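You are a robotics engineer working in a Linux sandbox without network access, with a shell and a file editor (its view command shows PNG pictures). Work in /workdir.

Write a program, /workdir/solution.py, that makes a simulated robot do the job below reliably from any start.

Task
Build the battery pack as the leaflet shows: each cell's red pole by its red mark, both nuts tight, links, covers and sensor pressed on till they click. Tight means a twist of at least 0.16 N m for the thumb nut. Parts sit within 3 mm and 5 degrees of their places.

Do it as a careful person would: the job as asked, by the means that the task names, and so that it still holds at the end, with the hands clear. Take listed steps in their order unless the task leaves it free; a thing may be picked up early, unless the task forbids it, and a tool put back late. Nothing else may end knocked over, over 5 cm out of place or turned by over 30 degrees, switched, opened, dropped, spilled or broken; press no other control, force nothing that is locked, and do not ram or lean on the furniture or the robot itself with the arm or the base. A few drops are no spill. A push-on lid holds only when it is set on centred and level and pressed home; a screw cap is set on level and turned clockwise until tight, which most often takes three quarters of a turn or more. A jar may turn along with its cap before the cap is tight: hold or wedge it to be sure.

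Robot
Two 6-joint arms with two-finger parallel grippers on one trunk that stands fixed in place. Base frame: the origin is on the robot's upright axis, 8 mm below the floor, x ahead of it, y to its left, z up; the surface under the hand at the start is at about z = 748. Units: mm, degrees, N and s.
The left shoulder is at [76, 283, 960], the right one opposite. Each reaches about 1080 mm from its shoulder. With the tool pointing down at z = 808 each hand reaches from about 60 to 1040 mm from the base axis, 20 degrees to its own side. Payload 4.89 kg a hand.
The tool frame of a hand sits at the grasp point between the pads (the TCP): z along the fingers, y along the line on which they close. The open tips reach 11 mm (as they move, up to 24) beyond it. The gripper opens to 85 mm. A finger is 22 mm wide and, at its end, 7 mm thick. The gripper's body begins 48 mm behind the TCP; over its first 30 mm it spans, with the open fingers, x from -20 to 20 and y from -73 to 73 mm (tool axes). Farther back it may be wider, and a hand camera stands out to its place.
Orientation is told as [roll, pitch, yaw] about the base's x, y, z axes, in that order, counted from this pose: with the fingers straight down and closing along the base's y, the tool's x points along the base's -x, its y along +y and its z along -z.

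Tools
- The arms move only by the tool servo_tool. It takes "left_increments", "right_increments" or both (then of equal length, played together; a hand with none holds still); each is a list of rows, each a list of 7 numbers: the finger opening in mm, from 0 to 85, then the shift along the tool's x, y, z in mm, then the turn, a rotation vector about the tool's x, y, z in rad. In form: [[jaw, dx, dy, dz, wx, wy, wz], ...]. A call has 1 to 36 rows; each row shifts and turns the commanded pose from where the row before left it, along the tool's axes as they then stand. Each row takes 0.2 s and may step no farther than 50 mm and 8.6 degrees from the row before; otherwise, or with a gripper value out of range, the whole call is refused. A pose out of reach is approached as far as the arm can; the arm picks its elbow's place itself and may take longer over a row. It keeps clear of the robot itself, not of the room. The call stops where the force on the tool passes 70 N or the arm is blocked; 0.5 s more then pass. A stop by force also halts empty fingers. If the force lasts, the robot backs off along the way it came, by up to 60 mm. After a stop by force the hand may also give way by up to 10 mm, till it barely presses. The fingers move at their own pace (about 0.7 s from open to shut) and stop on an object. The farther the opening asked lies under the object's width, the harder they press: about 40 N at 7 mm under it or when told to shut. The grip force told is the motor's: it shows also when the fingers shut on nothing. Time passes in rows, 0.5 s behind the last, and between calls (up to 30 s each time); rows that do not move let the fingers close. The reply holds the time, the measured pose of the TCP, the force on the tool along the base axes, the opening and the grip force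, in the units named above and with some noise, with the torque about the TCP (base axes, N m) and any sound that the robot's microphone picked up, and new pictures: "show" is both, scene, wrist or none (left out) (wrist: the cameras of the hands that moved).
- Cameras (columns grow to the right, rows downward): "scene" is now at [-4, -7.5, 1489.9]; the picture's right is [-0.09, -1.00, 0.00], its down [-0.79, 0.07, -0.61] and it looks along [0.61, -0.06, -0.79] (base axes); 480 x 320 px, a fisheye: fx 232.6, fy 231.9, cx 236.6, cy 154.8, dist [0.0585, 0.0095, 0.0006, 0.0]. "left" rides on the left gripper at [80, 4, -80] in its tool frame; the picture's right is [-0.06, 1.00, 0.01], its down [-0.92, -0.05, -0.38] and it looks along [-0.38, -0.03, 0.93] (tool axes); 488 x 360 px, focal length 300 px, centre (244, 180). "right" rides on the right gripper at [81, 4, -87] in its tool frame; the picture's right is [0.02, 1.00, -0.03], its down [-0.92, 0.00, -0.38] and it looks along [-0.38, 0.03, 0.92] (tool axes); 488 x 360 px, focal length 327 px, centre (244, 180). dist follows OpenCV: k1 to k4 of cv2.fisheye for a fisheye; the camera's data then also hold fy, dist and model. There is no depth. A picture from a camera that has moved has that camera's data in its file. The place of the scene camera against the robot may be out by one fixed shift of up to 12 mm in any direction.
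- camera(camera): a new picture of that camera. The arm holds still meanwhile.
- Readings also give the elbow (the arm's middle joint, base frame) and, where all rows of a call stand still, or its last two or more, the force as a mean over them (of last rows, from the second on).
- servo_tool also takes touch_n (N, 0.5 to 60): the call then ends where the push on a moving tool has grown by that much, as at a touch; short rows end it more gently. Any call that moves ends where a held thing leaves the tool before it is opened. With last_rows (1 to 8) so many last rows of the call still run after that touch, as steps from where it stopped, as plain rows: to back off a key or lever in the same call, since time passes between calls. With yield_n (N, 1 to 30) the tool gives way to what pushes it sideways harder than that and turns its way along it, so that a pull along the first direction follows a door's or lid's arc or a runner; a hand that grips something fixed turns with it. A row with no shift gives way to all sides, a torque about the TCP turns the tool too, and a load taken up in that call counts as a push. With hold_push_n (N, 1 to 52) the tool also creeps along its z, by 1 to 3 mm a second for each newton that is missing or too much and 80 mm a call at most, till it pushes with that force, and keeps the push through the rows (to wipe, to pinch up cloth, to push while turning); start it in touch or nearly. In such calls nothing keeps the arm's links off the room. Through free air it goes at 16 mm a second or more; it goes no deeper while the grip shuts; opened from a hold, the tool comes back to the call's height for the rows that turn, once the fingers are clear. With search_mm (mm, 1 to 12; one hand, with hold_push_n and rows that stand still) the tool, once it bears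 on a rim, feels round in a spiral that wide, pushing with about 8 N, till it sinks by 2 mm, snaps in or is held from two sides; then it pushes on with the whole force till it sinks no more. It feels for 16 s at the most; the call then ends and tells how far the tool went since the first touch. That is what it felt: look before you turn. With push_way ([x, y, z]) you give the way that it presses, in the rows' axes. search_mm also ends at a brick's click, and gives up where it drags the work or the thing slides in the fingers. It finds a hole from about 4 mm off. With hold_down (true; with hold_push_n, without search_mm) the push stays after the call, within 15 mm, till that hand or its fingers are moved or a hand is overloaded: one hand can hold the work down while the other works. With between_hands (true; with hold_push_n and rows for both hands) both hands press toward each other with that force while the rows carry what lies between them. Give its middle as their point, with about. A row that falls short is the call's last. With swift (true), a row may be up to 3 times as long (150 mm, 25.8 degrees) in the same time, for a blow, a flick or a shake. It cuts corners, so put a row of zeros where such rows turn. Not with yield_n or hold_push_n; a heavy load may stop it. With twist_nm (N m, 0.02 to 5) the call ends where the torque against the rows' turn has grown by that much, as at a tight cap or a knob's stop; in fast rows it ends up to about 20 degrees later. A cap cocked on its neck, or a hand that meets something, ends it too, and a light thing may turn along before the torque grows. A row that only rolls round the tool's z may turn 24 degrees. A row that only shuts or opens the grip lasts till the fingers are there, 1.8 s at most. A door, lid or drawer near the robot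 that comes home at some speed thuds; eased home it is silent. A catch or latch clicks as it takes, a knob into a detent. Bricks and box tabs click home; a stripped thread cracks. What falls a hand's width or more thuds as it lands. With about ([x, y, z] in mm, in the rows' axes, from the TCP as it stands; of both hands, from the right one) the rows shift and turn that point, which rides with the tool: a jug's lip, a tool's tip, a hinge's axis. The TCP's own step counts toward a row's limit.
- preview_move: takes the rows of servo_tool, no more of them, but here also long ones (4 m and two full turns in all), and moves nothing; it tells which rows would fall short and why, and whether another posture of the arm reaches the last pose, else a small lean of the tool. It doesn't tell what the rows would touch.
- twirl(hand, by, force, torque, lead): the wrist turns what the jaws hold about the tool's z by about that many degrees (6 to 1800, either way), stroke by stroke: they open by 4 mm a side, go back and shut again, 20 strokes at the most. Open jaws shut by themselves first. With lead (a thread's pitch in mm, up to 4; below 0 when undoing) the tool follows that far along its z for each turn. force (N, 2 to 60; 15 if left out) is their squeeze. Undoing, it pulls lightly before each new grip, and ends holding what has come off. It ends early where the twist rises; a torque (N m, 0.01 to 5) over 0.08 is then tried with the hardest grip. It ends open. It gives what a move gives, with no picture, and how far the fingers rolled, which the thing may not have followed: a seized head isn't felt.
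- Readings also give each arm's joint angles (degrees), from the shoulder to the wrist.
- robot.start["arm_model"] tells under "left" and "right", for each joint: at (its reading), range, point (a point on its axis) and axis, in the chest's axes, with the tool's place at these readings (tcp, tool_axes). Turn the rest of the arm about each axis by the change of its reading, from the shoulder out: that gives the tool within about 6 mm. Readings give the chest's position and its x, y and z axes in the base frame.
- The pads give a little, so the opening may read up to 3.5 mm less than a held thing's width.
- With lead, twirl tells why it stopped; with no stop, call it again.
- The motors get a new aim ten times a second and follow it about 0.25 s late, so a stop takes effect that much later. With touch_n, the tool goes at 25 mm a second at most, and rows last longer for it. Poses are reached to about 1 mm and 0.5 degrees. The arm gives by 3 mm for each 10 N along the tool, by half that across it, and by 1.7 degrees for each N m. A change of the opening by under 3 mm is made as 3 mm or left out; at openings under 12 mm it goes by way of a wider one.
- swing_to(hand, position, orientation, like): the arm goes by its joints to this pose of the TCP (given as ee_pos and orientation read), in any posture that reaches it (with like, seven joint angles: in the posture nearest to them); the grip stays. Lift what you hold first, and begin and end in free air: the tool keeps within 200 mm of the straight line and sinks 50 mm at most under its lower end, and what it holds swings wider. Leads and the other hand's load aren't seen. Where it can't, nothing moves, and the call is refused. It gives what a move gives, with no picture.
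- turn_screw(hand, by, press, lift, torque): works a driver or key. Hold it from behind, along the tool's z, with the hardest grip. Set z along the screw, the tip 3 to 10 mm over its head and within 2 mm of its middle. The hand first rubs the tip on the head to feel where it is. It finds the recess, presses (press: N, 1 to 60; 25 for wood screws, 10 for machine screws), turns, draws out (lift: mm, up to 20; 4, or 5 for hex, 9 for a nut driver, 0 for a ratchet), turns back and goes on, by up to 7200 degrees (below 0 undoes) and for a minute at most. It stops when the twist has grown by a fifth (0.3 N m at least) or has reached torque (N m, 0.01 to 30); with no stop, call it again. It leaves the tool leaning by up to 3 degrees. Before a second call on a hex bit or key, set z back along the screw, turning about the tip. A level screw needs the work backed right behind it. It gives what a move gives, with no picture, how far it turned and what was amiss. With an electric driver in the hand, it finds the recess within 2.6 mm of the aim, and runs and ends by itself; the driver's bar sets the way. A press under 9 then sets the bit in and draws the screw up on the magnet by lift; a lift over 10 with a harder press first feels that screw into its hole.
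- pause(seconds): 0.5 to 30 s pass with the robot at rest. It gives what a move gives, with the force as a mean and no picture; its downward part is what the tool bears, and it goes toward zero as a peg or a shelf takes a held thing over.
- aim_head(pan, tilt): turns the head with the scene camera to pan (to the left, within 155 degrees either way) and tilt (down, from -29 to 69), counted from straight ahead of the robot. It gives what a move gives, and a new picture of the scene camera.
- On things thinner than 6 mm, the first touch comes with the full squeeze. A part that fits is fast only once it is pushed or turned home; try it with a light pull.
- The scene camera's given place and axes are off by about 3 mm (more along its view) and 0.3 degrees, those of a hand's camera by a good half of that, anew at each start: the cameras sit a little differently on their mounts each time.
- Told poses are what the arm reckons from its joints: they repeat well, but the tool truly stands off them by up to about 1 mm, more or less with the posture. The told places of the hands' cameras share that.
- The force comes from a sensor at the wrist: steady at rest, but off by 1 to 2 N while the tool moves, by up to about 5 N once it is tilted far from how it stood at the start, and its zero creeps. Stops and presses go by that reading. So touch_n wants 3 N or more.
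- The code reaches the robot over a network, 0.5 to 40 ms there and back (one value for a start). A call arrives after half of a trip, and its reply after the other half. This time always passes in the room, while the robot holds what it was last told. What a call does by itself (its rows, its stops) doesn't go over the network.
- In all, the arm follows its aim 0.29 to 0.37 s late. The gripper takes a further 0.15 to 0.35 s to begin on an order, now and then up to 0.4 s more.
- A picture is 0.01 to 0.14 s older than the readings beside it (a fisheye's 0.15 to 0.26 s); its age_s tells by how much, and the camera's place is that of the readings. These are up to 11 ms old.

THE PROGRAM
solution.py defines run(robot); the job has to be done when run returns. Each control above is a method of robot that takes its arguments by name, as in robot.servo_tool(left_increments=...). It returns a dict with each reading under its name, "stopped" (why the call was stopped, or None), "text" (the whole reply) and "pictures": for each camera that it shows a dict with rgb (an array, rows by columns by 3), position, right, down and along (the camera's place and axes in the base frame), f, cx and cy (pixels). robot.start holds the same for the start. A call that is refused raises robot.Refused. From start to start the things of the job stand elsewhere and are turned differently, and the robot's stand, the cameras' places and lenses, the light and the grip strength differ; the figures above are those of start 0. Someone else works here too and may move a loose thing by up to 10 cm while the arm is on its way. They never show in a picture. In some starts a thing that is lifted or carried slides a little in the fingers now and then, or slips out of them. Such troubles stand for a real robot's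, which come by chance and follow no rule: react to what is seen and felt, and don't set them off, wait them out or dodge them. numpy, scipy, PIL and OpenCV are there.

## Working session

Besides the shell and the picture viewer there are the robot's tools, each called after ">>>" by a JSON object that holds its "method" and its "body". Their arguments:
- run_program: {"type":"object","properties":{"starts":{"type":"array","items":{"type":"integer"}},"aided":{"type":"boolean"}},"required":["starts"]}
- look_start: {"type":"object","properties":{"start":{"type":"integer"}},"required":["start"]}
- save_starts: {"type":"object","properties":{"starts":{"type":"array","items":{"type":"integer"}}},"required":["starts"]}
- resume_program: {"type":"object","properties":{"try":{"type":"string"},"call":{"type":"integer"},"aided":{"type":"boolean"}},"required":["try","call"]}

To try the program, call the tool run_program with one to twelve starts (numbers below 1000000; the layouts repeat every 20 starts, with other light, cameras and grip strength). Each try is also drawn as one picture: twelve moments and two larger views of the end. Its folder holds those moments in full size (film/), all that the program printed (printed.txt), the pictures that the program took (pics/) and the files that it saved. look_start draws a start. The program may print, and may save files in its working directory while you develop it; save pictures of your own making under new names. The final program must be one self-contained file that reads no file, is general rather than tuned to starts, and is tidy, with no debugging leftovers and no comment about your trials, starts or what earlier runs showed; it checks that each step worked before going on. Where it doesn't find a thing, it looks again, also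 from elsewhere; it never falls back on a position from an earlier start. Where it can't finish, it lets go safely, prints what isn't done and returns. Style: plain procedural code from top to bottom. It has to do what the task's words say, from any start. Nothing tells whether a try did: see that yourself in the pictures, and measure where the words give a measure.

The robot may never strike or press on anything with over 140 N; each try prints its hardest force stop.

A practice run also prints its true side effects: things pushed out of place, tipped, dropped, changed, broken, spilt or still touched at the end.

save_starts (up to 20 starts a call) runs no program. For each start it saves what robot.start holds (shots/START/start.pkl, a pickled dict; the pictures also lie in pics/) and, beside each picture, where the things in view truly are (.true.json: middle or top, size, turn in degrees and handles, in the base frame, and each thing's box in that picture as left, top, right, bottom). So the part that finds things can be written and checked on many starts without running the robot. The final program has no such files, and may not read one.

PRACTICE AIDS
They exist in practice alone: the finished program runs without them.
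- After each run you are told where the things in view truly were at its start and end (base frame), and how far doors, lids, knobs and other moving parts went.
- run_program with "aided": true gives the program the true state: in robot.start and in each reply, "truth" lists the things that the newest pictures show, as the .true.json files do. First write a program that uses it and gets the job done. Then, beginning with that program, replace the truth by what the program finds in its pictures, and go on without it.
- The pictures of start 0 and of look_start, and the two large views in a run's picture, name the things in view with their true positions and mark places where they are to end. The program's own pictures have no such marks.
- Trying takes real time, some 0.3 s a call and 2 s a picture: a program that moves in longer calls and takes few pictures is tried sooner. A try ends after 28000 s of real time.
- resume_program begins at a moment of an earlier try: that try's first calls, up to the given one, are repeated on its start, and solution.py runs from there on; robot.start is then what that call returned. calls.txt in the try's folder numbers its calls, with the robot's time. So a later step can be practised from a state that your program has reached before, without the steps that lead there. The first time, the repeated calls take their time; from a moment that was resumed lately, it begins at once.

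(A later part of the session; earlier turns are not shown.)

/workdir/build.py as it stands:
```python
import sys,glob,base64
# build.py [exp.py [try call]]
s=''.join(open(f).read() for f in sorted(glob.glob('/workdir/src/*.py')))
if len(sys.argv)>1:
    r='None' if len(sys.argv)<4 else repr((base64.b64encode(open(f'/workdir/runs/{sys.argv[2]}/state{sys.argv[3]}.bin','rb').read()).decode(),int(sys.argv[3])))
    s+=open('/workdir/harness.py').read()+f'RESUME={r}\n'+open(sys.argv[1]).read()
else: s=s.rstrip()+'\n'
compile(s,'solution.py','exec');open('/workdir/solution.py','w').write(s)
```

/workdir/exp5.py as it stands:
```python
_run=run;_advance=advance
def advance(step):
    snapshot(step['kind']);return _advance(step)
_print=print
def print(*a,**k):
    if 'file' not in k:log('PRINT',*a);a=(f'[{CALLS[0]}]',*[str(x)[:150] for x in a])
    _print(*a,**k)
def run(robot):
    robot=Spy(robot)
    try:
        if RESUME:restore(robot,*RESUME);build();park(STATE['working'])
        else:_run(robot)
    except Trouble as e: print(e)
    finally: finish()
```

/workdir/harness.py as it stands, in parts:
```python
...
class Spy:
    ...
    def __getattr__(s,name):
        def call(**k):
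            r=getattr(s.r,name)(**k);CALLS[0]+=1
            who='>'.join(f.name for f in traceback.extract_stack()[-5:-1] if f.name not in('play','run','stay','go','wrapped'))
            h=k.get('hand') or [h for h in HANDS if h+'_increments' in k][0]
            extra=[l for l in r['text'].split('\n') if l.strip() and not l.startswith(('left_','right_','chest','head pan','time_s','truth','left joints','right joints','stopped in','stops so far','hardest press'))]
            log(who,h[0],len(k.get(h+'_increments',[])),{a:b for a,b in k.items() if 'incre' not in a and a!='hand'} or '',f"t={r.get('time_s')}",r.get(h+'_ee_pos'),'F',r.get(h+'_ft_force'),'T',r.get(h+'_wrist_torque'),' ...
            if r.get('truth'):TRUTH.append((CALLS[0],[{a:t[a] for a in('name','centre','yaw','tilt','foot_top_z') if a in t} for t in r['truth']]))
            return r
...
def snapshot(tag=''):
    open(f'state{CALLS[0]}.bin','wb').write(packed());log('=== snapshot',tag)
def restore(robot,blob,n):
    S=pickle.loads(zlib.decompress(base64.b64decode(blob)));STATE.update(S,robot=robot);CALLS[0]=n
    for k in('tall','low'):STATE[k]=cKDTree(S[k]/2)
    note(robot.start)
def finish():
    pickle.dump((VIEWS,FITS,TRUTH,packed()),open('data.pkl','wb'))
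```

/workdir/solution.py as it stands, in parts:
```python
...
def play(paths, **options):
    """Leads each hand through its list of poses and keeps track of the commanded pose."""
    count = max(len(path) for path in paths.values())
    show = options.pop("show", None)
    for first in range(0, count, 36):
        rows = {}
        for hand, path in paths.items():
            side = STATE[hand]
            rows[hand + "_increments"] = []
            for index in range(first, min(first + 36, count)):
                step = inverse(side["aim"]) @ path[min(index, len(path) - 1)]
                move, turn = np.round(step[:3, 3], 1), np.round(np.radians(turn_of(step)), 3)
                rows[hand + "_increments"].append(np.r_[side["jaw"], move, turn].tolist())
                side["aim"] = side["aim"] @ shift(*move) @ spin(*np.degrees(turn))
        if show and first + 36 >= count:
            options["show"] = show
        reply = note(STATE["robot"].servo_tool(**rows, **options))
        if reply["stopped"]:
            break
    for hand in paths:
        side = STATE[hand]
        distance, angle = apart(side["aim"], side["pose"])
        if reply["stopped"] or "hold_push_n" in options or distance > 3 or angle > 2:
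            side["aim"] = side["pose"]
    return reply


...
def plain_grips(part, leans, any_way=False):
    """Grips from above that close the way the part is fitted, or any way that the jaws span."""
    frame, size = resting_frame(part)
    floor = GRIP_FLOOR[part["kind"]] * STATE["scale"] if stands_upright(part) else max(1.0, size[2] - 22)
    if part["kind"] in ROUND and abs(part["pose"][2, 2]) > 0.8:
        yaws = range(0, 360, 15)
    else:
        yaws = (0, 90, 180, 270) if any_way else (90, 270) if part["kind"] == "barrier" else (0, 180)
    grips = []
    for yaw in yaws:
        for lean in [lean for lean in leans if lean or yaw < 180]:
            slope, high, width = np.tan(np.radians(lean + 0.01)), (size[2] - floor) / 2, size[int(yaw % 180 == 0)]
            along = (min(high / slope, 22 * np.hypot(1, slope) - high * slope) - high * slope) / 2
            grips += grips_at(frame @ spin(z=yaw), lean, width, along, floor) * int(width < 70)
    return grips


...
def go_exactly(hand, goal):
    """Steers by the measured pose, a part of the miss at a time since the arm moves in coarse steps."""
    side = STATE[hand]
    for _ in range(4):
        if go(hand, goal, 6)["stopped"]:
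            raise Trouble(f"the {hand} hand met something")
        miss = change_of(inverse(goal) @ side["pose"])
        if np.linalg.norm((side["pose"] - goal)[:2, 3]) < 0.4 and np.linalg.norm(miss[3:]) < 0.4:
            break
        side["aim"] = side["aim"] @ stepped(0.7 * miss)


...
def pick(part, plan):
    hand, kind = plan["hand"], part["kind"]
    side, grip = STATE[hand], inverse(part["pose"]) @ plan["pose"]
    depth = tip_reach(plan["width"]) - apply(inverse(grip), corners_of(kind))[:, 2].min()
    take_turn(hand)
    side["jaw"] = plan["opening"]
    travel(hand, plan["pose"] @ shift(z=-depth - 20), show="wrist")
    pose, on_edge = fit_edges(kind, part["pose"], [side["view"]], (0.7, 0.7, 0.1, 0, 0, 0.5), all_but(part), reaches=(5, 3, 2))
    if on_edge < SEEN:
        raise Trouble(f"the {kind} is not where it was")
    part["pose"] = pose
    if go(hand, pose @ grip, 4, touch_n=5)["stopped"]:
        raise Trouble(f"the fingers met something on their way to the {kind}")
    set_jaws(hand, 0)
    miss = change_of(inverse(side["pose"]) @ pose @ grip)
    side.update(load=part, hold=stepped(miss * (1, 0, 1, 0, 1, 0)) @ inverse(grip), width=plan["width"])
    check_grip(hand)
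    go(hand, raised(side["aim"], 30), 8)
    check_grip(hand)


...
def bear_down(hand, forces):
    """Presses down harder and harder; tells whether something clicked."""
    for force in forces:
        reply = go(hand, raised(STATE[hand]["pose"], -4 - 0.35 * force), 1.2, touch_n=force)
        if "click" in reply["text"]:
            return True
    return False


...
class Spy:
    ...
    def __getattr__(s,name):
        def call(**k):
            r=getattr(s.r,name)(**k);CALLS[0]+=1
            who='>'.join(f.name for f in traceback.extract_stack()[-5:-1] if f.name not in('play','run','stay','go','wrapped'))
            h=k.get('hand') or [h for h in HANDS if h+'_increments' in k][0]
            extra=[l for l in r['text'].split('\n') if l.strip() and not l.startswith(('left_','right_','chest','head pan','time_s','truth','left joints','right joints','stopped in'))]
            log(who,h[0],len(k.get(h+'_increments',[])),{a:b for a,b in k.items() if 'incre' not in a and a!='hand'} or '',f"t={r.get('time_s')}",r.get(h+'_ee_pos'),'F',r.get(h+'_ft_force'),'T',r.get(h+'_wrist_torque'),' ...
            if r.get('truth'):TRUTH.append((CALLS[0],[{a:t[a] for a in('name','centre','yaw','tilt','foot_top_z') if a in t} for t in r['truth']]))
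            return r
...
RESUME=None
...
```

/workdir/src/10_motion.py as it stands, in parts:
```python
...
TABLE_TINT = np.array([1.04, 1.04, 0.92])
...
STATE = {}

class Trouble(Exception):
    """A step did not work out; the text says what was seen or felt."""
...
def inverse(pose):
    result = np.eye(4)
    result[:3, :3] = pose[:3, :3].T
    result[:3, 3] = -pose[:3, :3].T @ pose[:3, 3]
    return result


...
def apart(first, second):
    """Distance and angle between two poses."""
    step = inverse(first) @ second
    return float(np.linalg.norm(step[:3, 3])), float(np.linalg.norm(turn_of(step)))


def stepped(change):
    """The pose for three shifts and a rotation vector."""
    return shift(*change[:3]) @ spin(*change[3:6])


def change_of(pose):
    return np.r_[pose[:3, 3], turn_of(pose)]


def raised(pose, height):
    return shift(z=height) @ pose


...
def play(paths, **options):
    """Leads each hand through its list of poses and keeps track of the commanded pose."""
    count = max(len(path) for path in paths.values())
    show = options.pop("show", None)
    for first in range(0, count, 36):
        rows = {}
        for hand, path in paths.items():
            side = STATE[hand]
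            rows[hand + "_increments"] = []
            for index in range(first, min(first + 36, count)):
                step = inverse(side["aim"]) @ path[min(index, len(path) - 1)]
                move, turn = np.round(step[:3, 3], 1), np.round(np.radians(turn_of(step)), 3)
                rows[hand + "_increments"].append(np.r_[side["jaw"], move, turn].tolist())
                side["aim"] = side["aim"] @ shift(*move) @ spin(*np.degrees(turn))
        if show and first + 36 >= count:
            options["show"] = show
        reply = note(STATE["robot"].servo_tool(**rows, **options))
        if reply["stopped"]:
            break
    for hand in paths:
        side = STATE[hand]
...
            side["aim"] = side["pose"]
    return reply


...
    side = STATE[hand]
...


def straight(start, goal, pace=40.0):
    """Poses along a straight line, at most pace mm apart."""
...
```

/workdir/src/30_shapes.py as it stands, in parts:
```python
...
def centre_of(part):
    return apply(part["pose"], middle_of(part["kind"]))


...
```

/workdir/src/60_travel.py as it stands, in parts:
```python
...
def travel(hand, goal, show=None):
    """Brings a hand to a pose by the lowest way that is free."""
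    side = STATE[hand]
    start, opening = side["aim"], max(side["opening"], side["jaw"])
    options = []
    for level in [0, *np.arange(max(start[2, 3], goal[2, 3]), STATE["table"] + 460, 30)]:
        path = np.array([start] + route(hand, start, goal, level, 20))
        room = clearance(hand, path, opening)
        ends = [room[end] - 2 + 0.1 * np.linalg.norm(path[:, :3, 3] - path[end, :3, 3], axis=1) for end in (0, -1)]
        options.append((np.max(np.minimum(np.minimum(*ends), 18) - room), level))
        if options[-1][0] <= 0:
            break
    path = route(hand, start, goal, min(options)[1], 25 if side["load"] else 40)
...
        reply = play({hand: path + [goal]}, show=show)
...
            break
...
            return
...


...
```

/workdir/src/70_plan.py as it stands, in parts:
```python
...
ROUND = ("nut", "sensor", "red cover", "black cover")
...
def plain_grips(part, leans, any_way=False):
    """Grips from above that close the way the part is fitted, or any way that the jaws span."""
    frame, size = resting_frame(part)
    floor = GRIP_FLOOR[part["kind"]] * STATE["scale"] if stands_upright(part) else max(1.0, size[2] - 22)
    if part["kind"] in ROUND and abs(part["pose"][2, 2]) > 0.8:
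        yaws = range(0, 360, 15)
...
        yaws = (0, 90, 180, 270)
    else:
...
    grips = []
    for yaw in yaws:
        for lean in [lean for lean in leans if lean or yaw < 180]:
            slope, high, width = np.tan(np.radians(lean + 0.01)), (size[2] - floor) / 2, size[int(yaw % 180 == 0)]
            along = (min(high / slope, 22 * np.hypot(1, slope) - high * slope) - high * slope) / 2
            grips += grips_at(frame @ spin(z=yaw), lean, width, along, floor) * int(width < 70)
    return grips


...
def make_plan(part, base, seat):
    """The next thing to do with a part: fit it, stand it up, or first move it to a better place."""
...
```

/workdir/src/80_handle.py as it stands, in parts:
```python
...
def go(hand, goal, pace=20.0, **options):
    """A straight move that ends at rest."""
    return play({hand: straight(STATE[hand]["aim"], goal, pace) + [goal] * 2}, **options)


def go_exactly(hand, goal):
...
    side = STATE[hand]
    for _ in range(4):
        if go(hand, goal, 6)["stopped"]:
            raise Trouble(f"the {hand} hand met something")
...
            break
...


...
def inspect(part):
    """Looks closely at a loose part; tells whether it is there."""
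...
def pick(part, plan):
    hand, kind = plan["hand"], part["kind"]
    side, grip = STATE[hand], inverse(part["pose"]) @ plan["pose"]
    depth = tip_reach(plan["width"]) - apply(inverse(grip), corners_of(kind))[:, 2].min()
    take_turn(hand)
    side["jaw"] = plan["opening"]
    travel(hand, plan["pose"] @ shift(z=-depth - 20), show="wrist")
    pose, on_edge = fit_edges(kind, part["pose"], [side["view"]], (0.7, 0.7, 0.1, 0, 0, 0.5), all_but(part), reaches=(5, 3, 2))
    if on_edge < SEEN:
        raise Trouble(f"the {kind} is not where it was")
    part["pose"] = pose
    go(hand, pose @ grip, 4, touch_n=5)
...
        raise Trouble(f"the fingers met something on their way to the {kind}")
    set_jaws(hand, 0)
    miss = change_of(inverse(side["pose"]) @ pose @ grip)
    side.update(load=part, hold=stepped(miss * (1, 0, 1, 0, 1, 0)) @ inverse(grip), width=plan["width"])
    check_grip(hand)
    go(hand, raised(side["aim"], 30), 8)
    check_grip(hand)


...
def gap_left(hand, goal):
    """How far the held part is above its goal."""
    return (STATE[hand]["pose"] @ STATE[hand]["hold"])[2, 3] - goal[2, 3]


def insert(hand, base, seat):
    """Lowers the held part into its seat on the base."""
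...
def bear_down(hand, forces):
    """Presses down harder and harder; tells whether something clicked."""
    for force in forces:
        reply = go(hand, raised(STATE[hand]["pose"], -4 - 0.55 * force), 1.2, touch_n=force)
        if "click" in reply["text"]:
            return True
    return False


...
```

View /workdir/v/a.jpg

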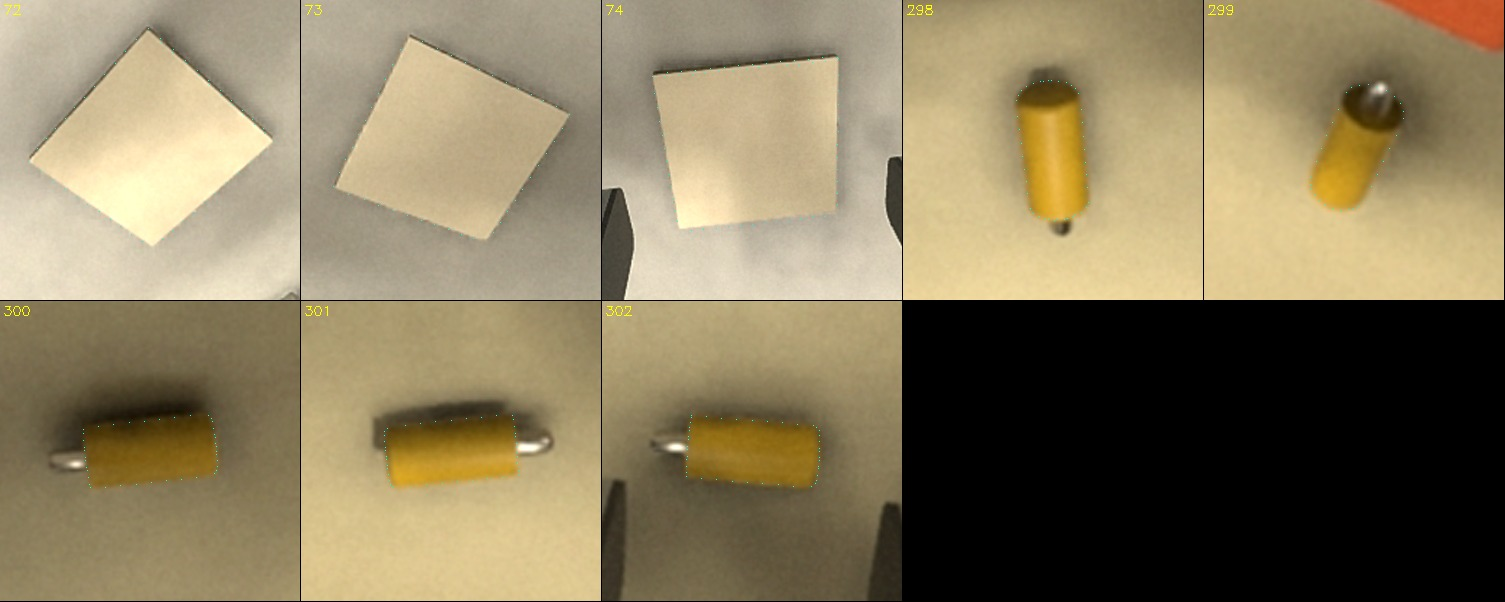

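```bash
cd /workdir
python - <<'E'
s=open('src/10_motion.py').read()
s=s.replace('''        distance, angle = apart(side["aim"], side["pose"])
        if reply["stopped"] or "hold_push_n" in options or distance > 3 or angle > 2:
            side["aim"] = side["pose"]
    return reply
''','''        if reply["stopped"] or "hold_push_n" in options or "out of reach" in reply["text"]:
            side["aim"] = side["pose"]
    return reply


def trim_aim(hand):
    """In free air: draws the reckoned commanded pose toward the measured one, which moves in coarse steps."""
    side = STATE[hand]
    miss = change_of(inverse(side["aim"]) @ side["pose"])
    side["aim"] = side["aim"] @ stepped(miss - np.clip(0.6 * miss, -STEP_NOISE, STEP_NOISE))
''')
s=s.replace("STATE = {}","STEP_NOISE = np.array([0.4, 0.4, 0.4, 0.2, 0.2, 0.2])\nSTATE = {}")
open('src/10_motion.py','w').write(s)
s=open('src/60_travel.py').read()
s=s.replace('''    reply = play({hand: path + [goal]}, show=show)
    if reply["stopped"] or apart(side["pose"], goal)[0] > 5:
        raise Trouble(f"the {hand} hand did not get where it was sent: {reply['stopped']}")
''','''    for _ in range(2):
        reply = play({hand: path + [goal]}, show=show)
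        trim_aim(hand)
        if reply["stopped"] or apart(side["pose"], goal)[0] > 25:
            break
        if apart(side["pose"], goal)[0] < 4:
            return
        path = straight(side["aim"], goal, 10)
    raise Trouble(reply["stopped"] or f"the {hand} hand did not get where it was sent")
''')
open('src/60_travel.py','w').write(s)
s=open('src/80_handle.py').read()
s=s.replace('''        miss = change_of(inverse(goal) @ side["pose"])
        if np.linalg.norm((side["pose"] - goal)[:2, 3]) < 0.4 and np.linalg.norm(miss[3:]) < 0.4:
            break
        side["aim"] = side["aim"] @ stepped(0.7 * miss)
''','''        if np.linalg.norm((side["pose"] - goal)[:2, 3]) < 0.45 and apart(side["pose"], goal)[1] < 0.4:
            break
        trim_aim(hand)
''').replace('"""Steers by the measured pose, a part of the miss at a time since the arm moves in coarse steps."""','"""Steers by the measured pose till the hand is as near as its steps allow."""')
s=s.replace("-4 - 0.35 * force","-4 - 0.55 * force")
s=s.replace('''    if go(hand, pose @ grip, 4, touch_n=5)["stopped"]:
''','''    go(hand, pose @ grip, 4, touch_n=5)
    if apart(side["pose"], pose @ grip)[0] > 3.5:
''')
open('src/80_handle.py','w').write(s)
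s=open('src/70_plan.py').read()
s=s.replace('''    else:
        yaws = (0, 90, 180, 270) if any_way else (90, 270) if part["kind"] == "barrier" else (0, 180)
''','''    elif any_way and part["kind"] not in ROUND:
        yaws = (0, 90, 180, 270)
    else:
        yaws = (90, 270) if part["kind"] == "barrier" else (0, 180)
''')
open('src/70_plan.py','w').write(s)
s=open('harness.py').read()
s=s.replace("'stopped in'))","'stopped in','stops so far','hardest press'))")
open('harness.py','w').write(s)
E
ls runs/022_start14 | grep state | sort -V | tr '\n' ' '; ./lg.sh 022_start14 190 208 | grep "plan\|snap"
cat > exp4.py <<'E'
def run(robot):
    robot=Spy(robot)
    try:
        restore(robot,*RESUME);step=[s for s in STATE['steps'] if not s['done']][0];fr=[p for p in STATE['parts'] if p['kind']=='frame'][0]
        part=min((p for p in STATE['parts'] if p['kind']=='link'),key=lambda p:np.linalg.norm(centre_of(p)-centre_of(fr)))
        inspect(part);plan=make_plan(part,fr,step['seat']);h=plan['hand'];S=STATE[h];seat=inverse(fr['pose'])@plan['goal'];pick(part,plan)
        note0=note;texts=set()
        def note1(r):
            texts.update(k for k in r);return note0(r)
        globals()['note']=note1
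        insert(h,fr,seat);goal=fr['pose']@seat;snapshot('in')
        for n,d in((16,-1),(16,1),(24,1),(30,-1)):
            o=[]
            for i in range(n):r=go(h,raised(S['aim'],d));o.append('%.1f/%.0f'%(gap_left(h,goal),S['force'][2])+'!'*bool(r['stopped']))
            print(' '.join(o))
        print(sorted(t for t in texts if not t.startswith('left')))
    except Trouble as e: print(e)
    finally: finish()
E
```

```text
state38.bin state52.bin state64.bin state78.bin state92.bin state107.bin state119.bin state134.bin state149.bin state170.bin state189.bin state203.bin state226.bin state248.bin state274.bin state292.bin state315.bin state341.bin [193] plan link right lean 0 cost 17 table [ 500. -137.54 746.71]
[203] === snapshot link
[205] plan link right lean 0 cost 1 frame [ 641.38 -106.4 826.75]
```

```bash
cd /workdir && wc -l src/*.py harness.py build.py exp4.py exp5.py && cat src/10_motion.py src/20_view.py
```

```text
  215 src/10_motion.py
   90 src/20_view.py
  179 src/30_shapes.py
  154 src/40_fit.py
  102 src/50_find.py
  124 src/55_room.py
  106 src/60_travel.py
   68 src/65_survey.py
  185 src/70_plan.py
  217 src/80_handle.py
   19 src/85_search.py
   80 src/90_main.py
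   55 harness.py
    8 build.py
   18 exp4.py
   14 exp5.py
 1634 total
"""Builds the battery pack: barriers, cells, top frame, nuts, links, sensor and covers.

Lengths are in mm and angles in degrees. A pose is a 4 x 4 matrix in the base frame.
"""
import cv2
import numpy as np
from scipy import ndimage
from scipy.spatial import cKDTree
from scipy.spatial.transform import Rotation

HANDS = ("left", "right")
UP = np.array([0.0, 0.0, 1.0])
DOWNWARD = np.diag([-1.0, 1.0, -1.0, 1.0])
TABLE_TINT = np.array([1.04, 1.04, 0.92])
STEP_NOISE = np.array([0.4, 0.4, 0.4, 0.2, 0.2, 0.2])
STATE = {}


class Trouble(Exception):
    """A step did not work out; the text says what was seen or felt."""


# ---------------------------------------------------------------- poses

def shift(x=0.0, y=0.0, z=0.0):
    pose = np.eye(4)
    pose[:3, 3] = x, y, z
    return pose


def spin(x=0.0, y=0.0, z=0.0):
    """The turn by a rotation vector."""
    pose = np.eye(4)
    pose[:3, :3] = cv2.Rodrigues(np.radians([x, y, z]))[0]
    return pose


def inverse(pose):
    result = np.eye(4)
    result[:3, :3] = pose[:3, :3].T
    result[:3, 3] = -pose[:3, :3].T @ pose[:3, 3]
    return result


def apply(pose, points):
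    return np.asarray(points, float) @ pose[:3, :3].T + pose[:3, 3]


def turn_of(pose):
    return Rotation.from_matrix(pose[:3, :3]).as_rotvec(degrees=True)


def unit(vectors):
    vectors = np.asarray(vectors, float)
    return vectors / np.maximum(np.linalg.norm(vectors, axis=-1, keepdims=True), 1e-9)


def heading(vector):
    return float(np.degrees(np.arctan2(vector[1], vector[0])))


def angle_between(first, second):
    return float(np.degrees(np.arccos(np.clip(unit(first) @ unit(second), -1, 1))))


def apart(first, second):
    """Distance and angle between two poses."""
    step = inverse(first) @ second
    return float(np.linalg.norm(step[:3, 3])), float(np.linalg.norm(turn_of(step)))


def stepped(change):
    """The pose for three shifts and a rotation vector."""
    return shift(*change[:3]) @ spin(*change[3:6])


def change_of(pose):
    return np.r_[pose[:3, 3], turn_of(pose)]


def raised(pose, height):
    return shift(z=height) @ pose


def moved_to(pose, position):
    result = pose.copy()
    result[:3, 3] = position
    return result


# ---------------------------------------------------------------- the arms

def arm_dimensions(start, hand):
    model = start["arm_model"][hand]
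    points, across = np.array(model["point"]), np.array(model["axis"][1])
    flat = points - np.outer(points @ across, across)
    return {"base": points[0] + start["chest position"],
            "upper": np.linalg.norm(flat[3] - flat[0]),
            "fore": np.linalg.norm(flat[4] - flat[3]),
            "side": (points[6] - points[0]) @ across,
            "wrist": abs((points[6] - points[5]) @ model["axis"][5]),
            "tool": abs((model["tcp"] - points[5]) @ model["axis"][6])}


def posture(hand, pose):
    """Where elbow and wrist stand for a tool pose, and the slack left before a joint's limit."""
    arm = STATE[hand]["arm"]
    along = pose[:3, 2]
    head = pose[:3, 3] - arm["tool"] * along
    out = head - arm["base"]
    azimuth = np.arctan2(out[1], out[0]) - np.arcsin(np.clip(arm["side"] / np.hypot(*out[:2]), -1, 1))
    ahead = np.array([np.cos(azimuth), np.sin(azimuth), 0.0])
    across = np.array([-ahead[1], ahead[0], 0.0])
    link = unit(np.cross(along, across))
    knuckle = head - arm["wrist"] * link
    wrist = knuckle - arm["side"] * across
    far, high = (wrist - arm["base"]) @ ahead, wrist[2] - arm["base"][2]
    span = np.hypot(far, high)
    bend = (span ** 2 + arm["upper"] ** 2 - arm["fore"] ** 2) / (2 * span * arm["upper"])
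    rise = np.arctan2(high, far) + np.arccos(np.clip(bend, -1, 1))
    elbow = arm["base"] + arm["upper"] * (np.cos(rise) * ahead + np.sin(rise) * UP)
    roll = float(np.degrees(np.arctan2(link @ pose[:3, 1], -link @ pose[:3, 0])))
    slack = min(arm["upper"] + arm["fore"] - 5 - span, far - 190, 4 * (164 - abs(roll)),
                4 * (62 - abs(angle_between(along, across) - 90)))
    return {"joints": np.array([elbow, wrist, knuckle, head]), "roll": roll, "slack": slack,
            "axes": np.array([UP, across, across, across, link, along])}


def joint_effects(hand, pose):
    """How the tool shifts and turns along its own axes for a degree of each joint."""
    stand, base = posture(hand, pose), STATE[hand]["arm"]["base"]
    levers = pose[:3, 3] - np.vstack([base, base, stand["joints"]])
    return np.hstack([np.radians(np.cross(stand["axes"], levers)) @ pose[:3, :3], stand["axes"] @ pose[:3, :3]]).T


def with_roll(hand, pose, roll):
    return pose @ spin(z=roll - posture(hand, pose)["roll"])


def tip_reach(opening):
    """How far the finger tips stand beyond the grasp point."""
    return float(np.interp(opening, [0, 6, 15, 25, 35, 45, 55, 70, 85],
                           [24.0, 24.0, 24.0, 23.6, 22.8, 21.5, 19.6, 16.0, 10.7]))


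def note(reply):
    """Keeps the readings and pictures of a reply."""
    for hand in HANDS:
        side = STATE[hand]
        if hand + "_ee_pos" in reply:
            pose = shift(*reply[hand + "_ee_pos"])
            pose[:3, :3] = Rotation.from_euler("xyz", reply[hand + "_orientation"], degrees=True).as_matrix()
            side["pose"] = pose @ DOWNWARD
            side["opening"] = reply[hand + "_grip_width"]
            side["force"] = np.array(reply[hand + "_ft_force"])
        if hand in reply.get("pictures", {}):
            side["view"] = make_view(hand, reply["pictures"][hand])
    return reply


def play(paths, **options):
    """Leads each hand through its list of poses and keeps track of the commanded pose."""
    count = max(len(path) for path in paths.values())
    show = options.pop("show", None)
    for first in range(0, count, 36):
        rows = {}
        for hand, path in paths.items():
            side = STATE[hand]
            rows[hand + "_increments"] = []
            for index in range(first, min(first + 36, count)):
                step = inverse(side["aim"]) @ path[min(index, len(path) - 1)]
                move, turn = np.round(step[:3, 3], 1), np.round(np.radians(turn_of(step)), 3)
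                rows[hand + "_increments"].append(np.r_[side["jaw"], move, turn].tolist())
                side["aim"] = side["aim"] @ shift(*move) @ spin(*np.degrees(turn))
        if show and first + 36 >= count:
            options["show"] = show
        reply = note(STATE["robot"].servo_tool(**rows, **options))
        if reply["stopped"]:
            break
    for hand in paths:
        side = STATE[hand]
        if reply["stopped"] or "hold_push_n" in options or "out of reach" in reply["text"]:
            side["aim"] = side["pose"]
    return reply


def trim_aim(hand):
    """In free air: draws the reckoned commanded pose toward the measured one, which moves in coarse steps."""
    side = STATE[hand]
    miss = change_of(inverse(side["aim"]) @ side["pose"])
    side["aim"] = side["aim"] @ stepped(miss - np.clip(0.6 * miss, -STEP_NOISE, STEP_NOISE))


def straight(start, goal, pace=40.0):
    """Poses along a straight line, at most pace mm apart."""
    distance, angle = apart(start, goal)
    count = int(max(1, np.ceil(distance / pace), np.ceil(angle / 8)))
    turn = turn_of(inverse(start) @ goal)
    return [moved_to(start @ spin(*turn * share), start[:3, 3] + share * (goal[:3, 3] - start[:3, 3]))
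            for share in np.arange(1, count + 1) / count]


def sweep(hand, start, goal, pace=40.0):
    """Like straight, but the wrist turns the way round that its last joint allows."""
    first, last = posture(hand, start)["roll"], posture(hand, goal)["roll"]
    lean = unit(np.cross(start[:3, 2], goal[:3, 2])) * angle_between(start[:3, 2], goal[:3, 2])
    distance = np.linalg.norm(goal[:3, 3] - start[:3, 3])
    count = int(max(1, np.ceil(distance / pace), np.ceil(np.hypot(last - first, np.linalg.norm(lean)) / 7)))
    path = [start]
    for share in np.arange(1, count + 1) / count:
        pose = moved_to(spin(*lean * share) @ start, start[:3, 3] + share * (goal[:3, 3] - start[:3, 3]))
        path += straight(path[-1], with_roll(hand, pose, first + share * (last - first)), pace + 1)
    return path[1:]


# ---------------------------------------------------------------- pictures

def make_view(hand, picture):
    """A hand camera's picture with what is needed to measure in it."""
    told = shift(*picture["position"])
    told[:3, :3] = Rotation.from_matrix(np.array([picture["right"], picture["down"], picture["along"]]).T).as_matrix()
    return {"hand": hand, "rgb": np.asarray(picture["rgb"]), "told": told, "f": picture["f"],
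            "centre": np.array([picture["cx"] - 0.5, picture["cy"] - 0.5]),
            "tool": STATE[hand]["pose"], "opening": STATE[hand]["opening"]}


def camera_pose(view):
    return view["told"] @ STATE[view["hand"]]["mount_error"]


def project(view, points):
    local = apply(inverse(camera_pose(view)), points)
    return local[..., :2] / np.maximum(local[..., 2:], 1.0) * view["f"] + view["centre"]


def onto_level(view, pixels, level):
    """Where the rays through these pixels meet a level plane."""
    camera = camera_pose(view)
    flat = (np.asarray(pixels, float) - view["centre"]) / view["f"]
    rays = np.concatenate([flat, np.ones_like(flat[..., :1])], -1) @ camera[:3, :3].T
    return camera[:3, 3] + rays * (level - camera[2, 3]) / np.minimum(rays[..., 2:], -0.05)


def sample(image, pixels, border=0.0):
    """The image's values at a two-dimensional array of pixel places."""
    pixels = np.clip(pixels, -9, 9999).astype(np.float32)
    return cv2.remap(image, pixels[..., 0], pixels[..., 1], cv2.INTER_LINEAR, borderValue=(border,) * 4)


def corners(low, high):
    return np.array([[x, y, z] for x in (low[0], high[0]) for y in (low[1], high[1]) for z in (low[2], high[2])], float)


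def open_sight(view):
    """One for the pixels that the hand's own fingers do not hide."""
    if "sight" not in view:
        mask = np.ones(view["rgb"].shape[:2], np.float32)
        half, tip = view["opening"] / 2, tip_reach(view["opening"])
        for side in (-1, 1):
            outline = np.vstack([corners((-13, side * (half - 0.5), tip - 45), (13, side * (half + 15), tip + 2)),
                                 corners((-18, side * (half + 5), tip - 60), (18, side * (half + 33), tip - 40))])
            pixels = project(view, apply(view["tool"], outline))
            cv2.fillConvexPoly(mask, cv2.convexHull(np.round(pixels).astype(np.int32)), 0)
        view["sight"] = mask
    return view["sight"]


def table_colour(views):
    """The commonest colour among the bright, even stretches of these pictures."""
    pixels = []
    for view in views:
        small = cv2.resize(view["rgb"], None, fx=0.25, fy=0.25, interpolation=cv2.INTER_AREA).astype(np.float32)
        even = cv2.morphologyEx(small.mean(2), cv2.MORPH_GRADIENT, np.ones((5, 5))) < 14
        pixels.append(small[even])
    pixels = np.vstack(pixels)
    return np.median(pixels[pixels.sum(1) > 0.75 * np.percentile(pixels.sum(1), 90)], axis=0)


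def balanced(view):
    """The picture with the camera's colour cast taken out, the table being about one in brightness."""
    if "balanced" not in view:
        view["balanced"] = (view["rgb"] * (TABLE_TINT / STATE[view["hand"]]["table_colour"])).astype(np.float32)
    return view["balanced"]


def level_grid(low, high, step, level):
    xs, ys = np.arange(low[0], high[0], step), np.arange(low[1], high[1], step)
    return np.stack(np.broadcast_arrays(xs[:, None], ys[None, :], level), -1).astype(float)


def level_homography(view, grid):
    """Takes a level grid's column and row to the view's pixel."""
    local = apply(inverse(camera_pose(view)), [grid[0, 1], grid[1, 0], grid[0, 0]])
    lens = np.array([[view["f"], 0, view["centre"][0]], [0, view["f"], view["centre"][1]], [0, 0, 1]])
    return lens @ np.array([local[0] - local[2], local[1] - local[2], local[2]]).T


def from_above(view, image, grid):
    """The image laid onto a level grid of points, and where the view shows the grid."""
    mapping, size, flags = level_homography(view, grid), grid.shape[1::-1], cv2.INTER_LINEAR | cv2.WARP_INVERSE_MAP
    ahead = mapping[2, 2] + mapping[2, 0] * np.arange(size[0]) + mapping[2, 1] * np.arange(size[1])[:, None] > 20
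    shown = cv2.warpPerspective(open_sight(view), mapping, size, flags=flags) > 0.99
    return cv2.warpPerspective(image, mapping, size, flags=flags), shown & ahead
```

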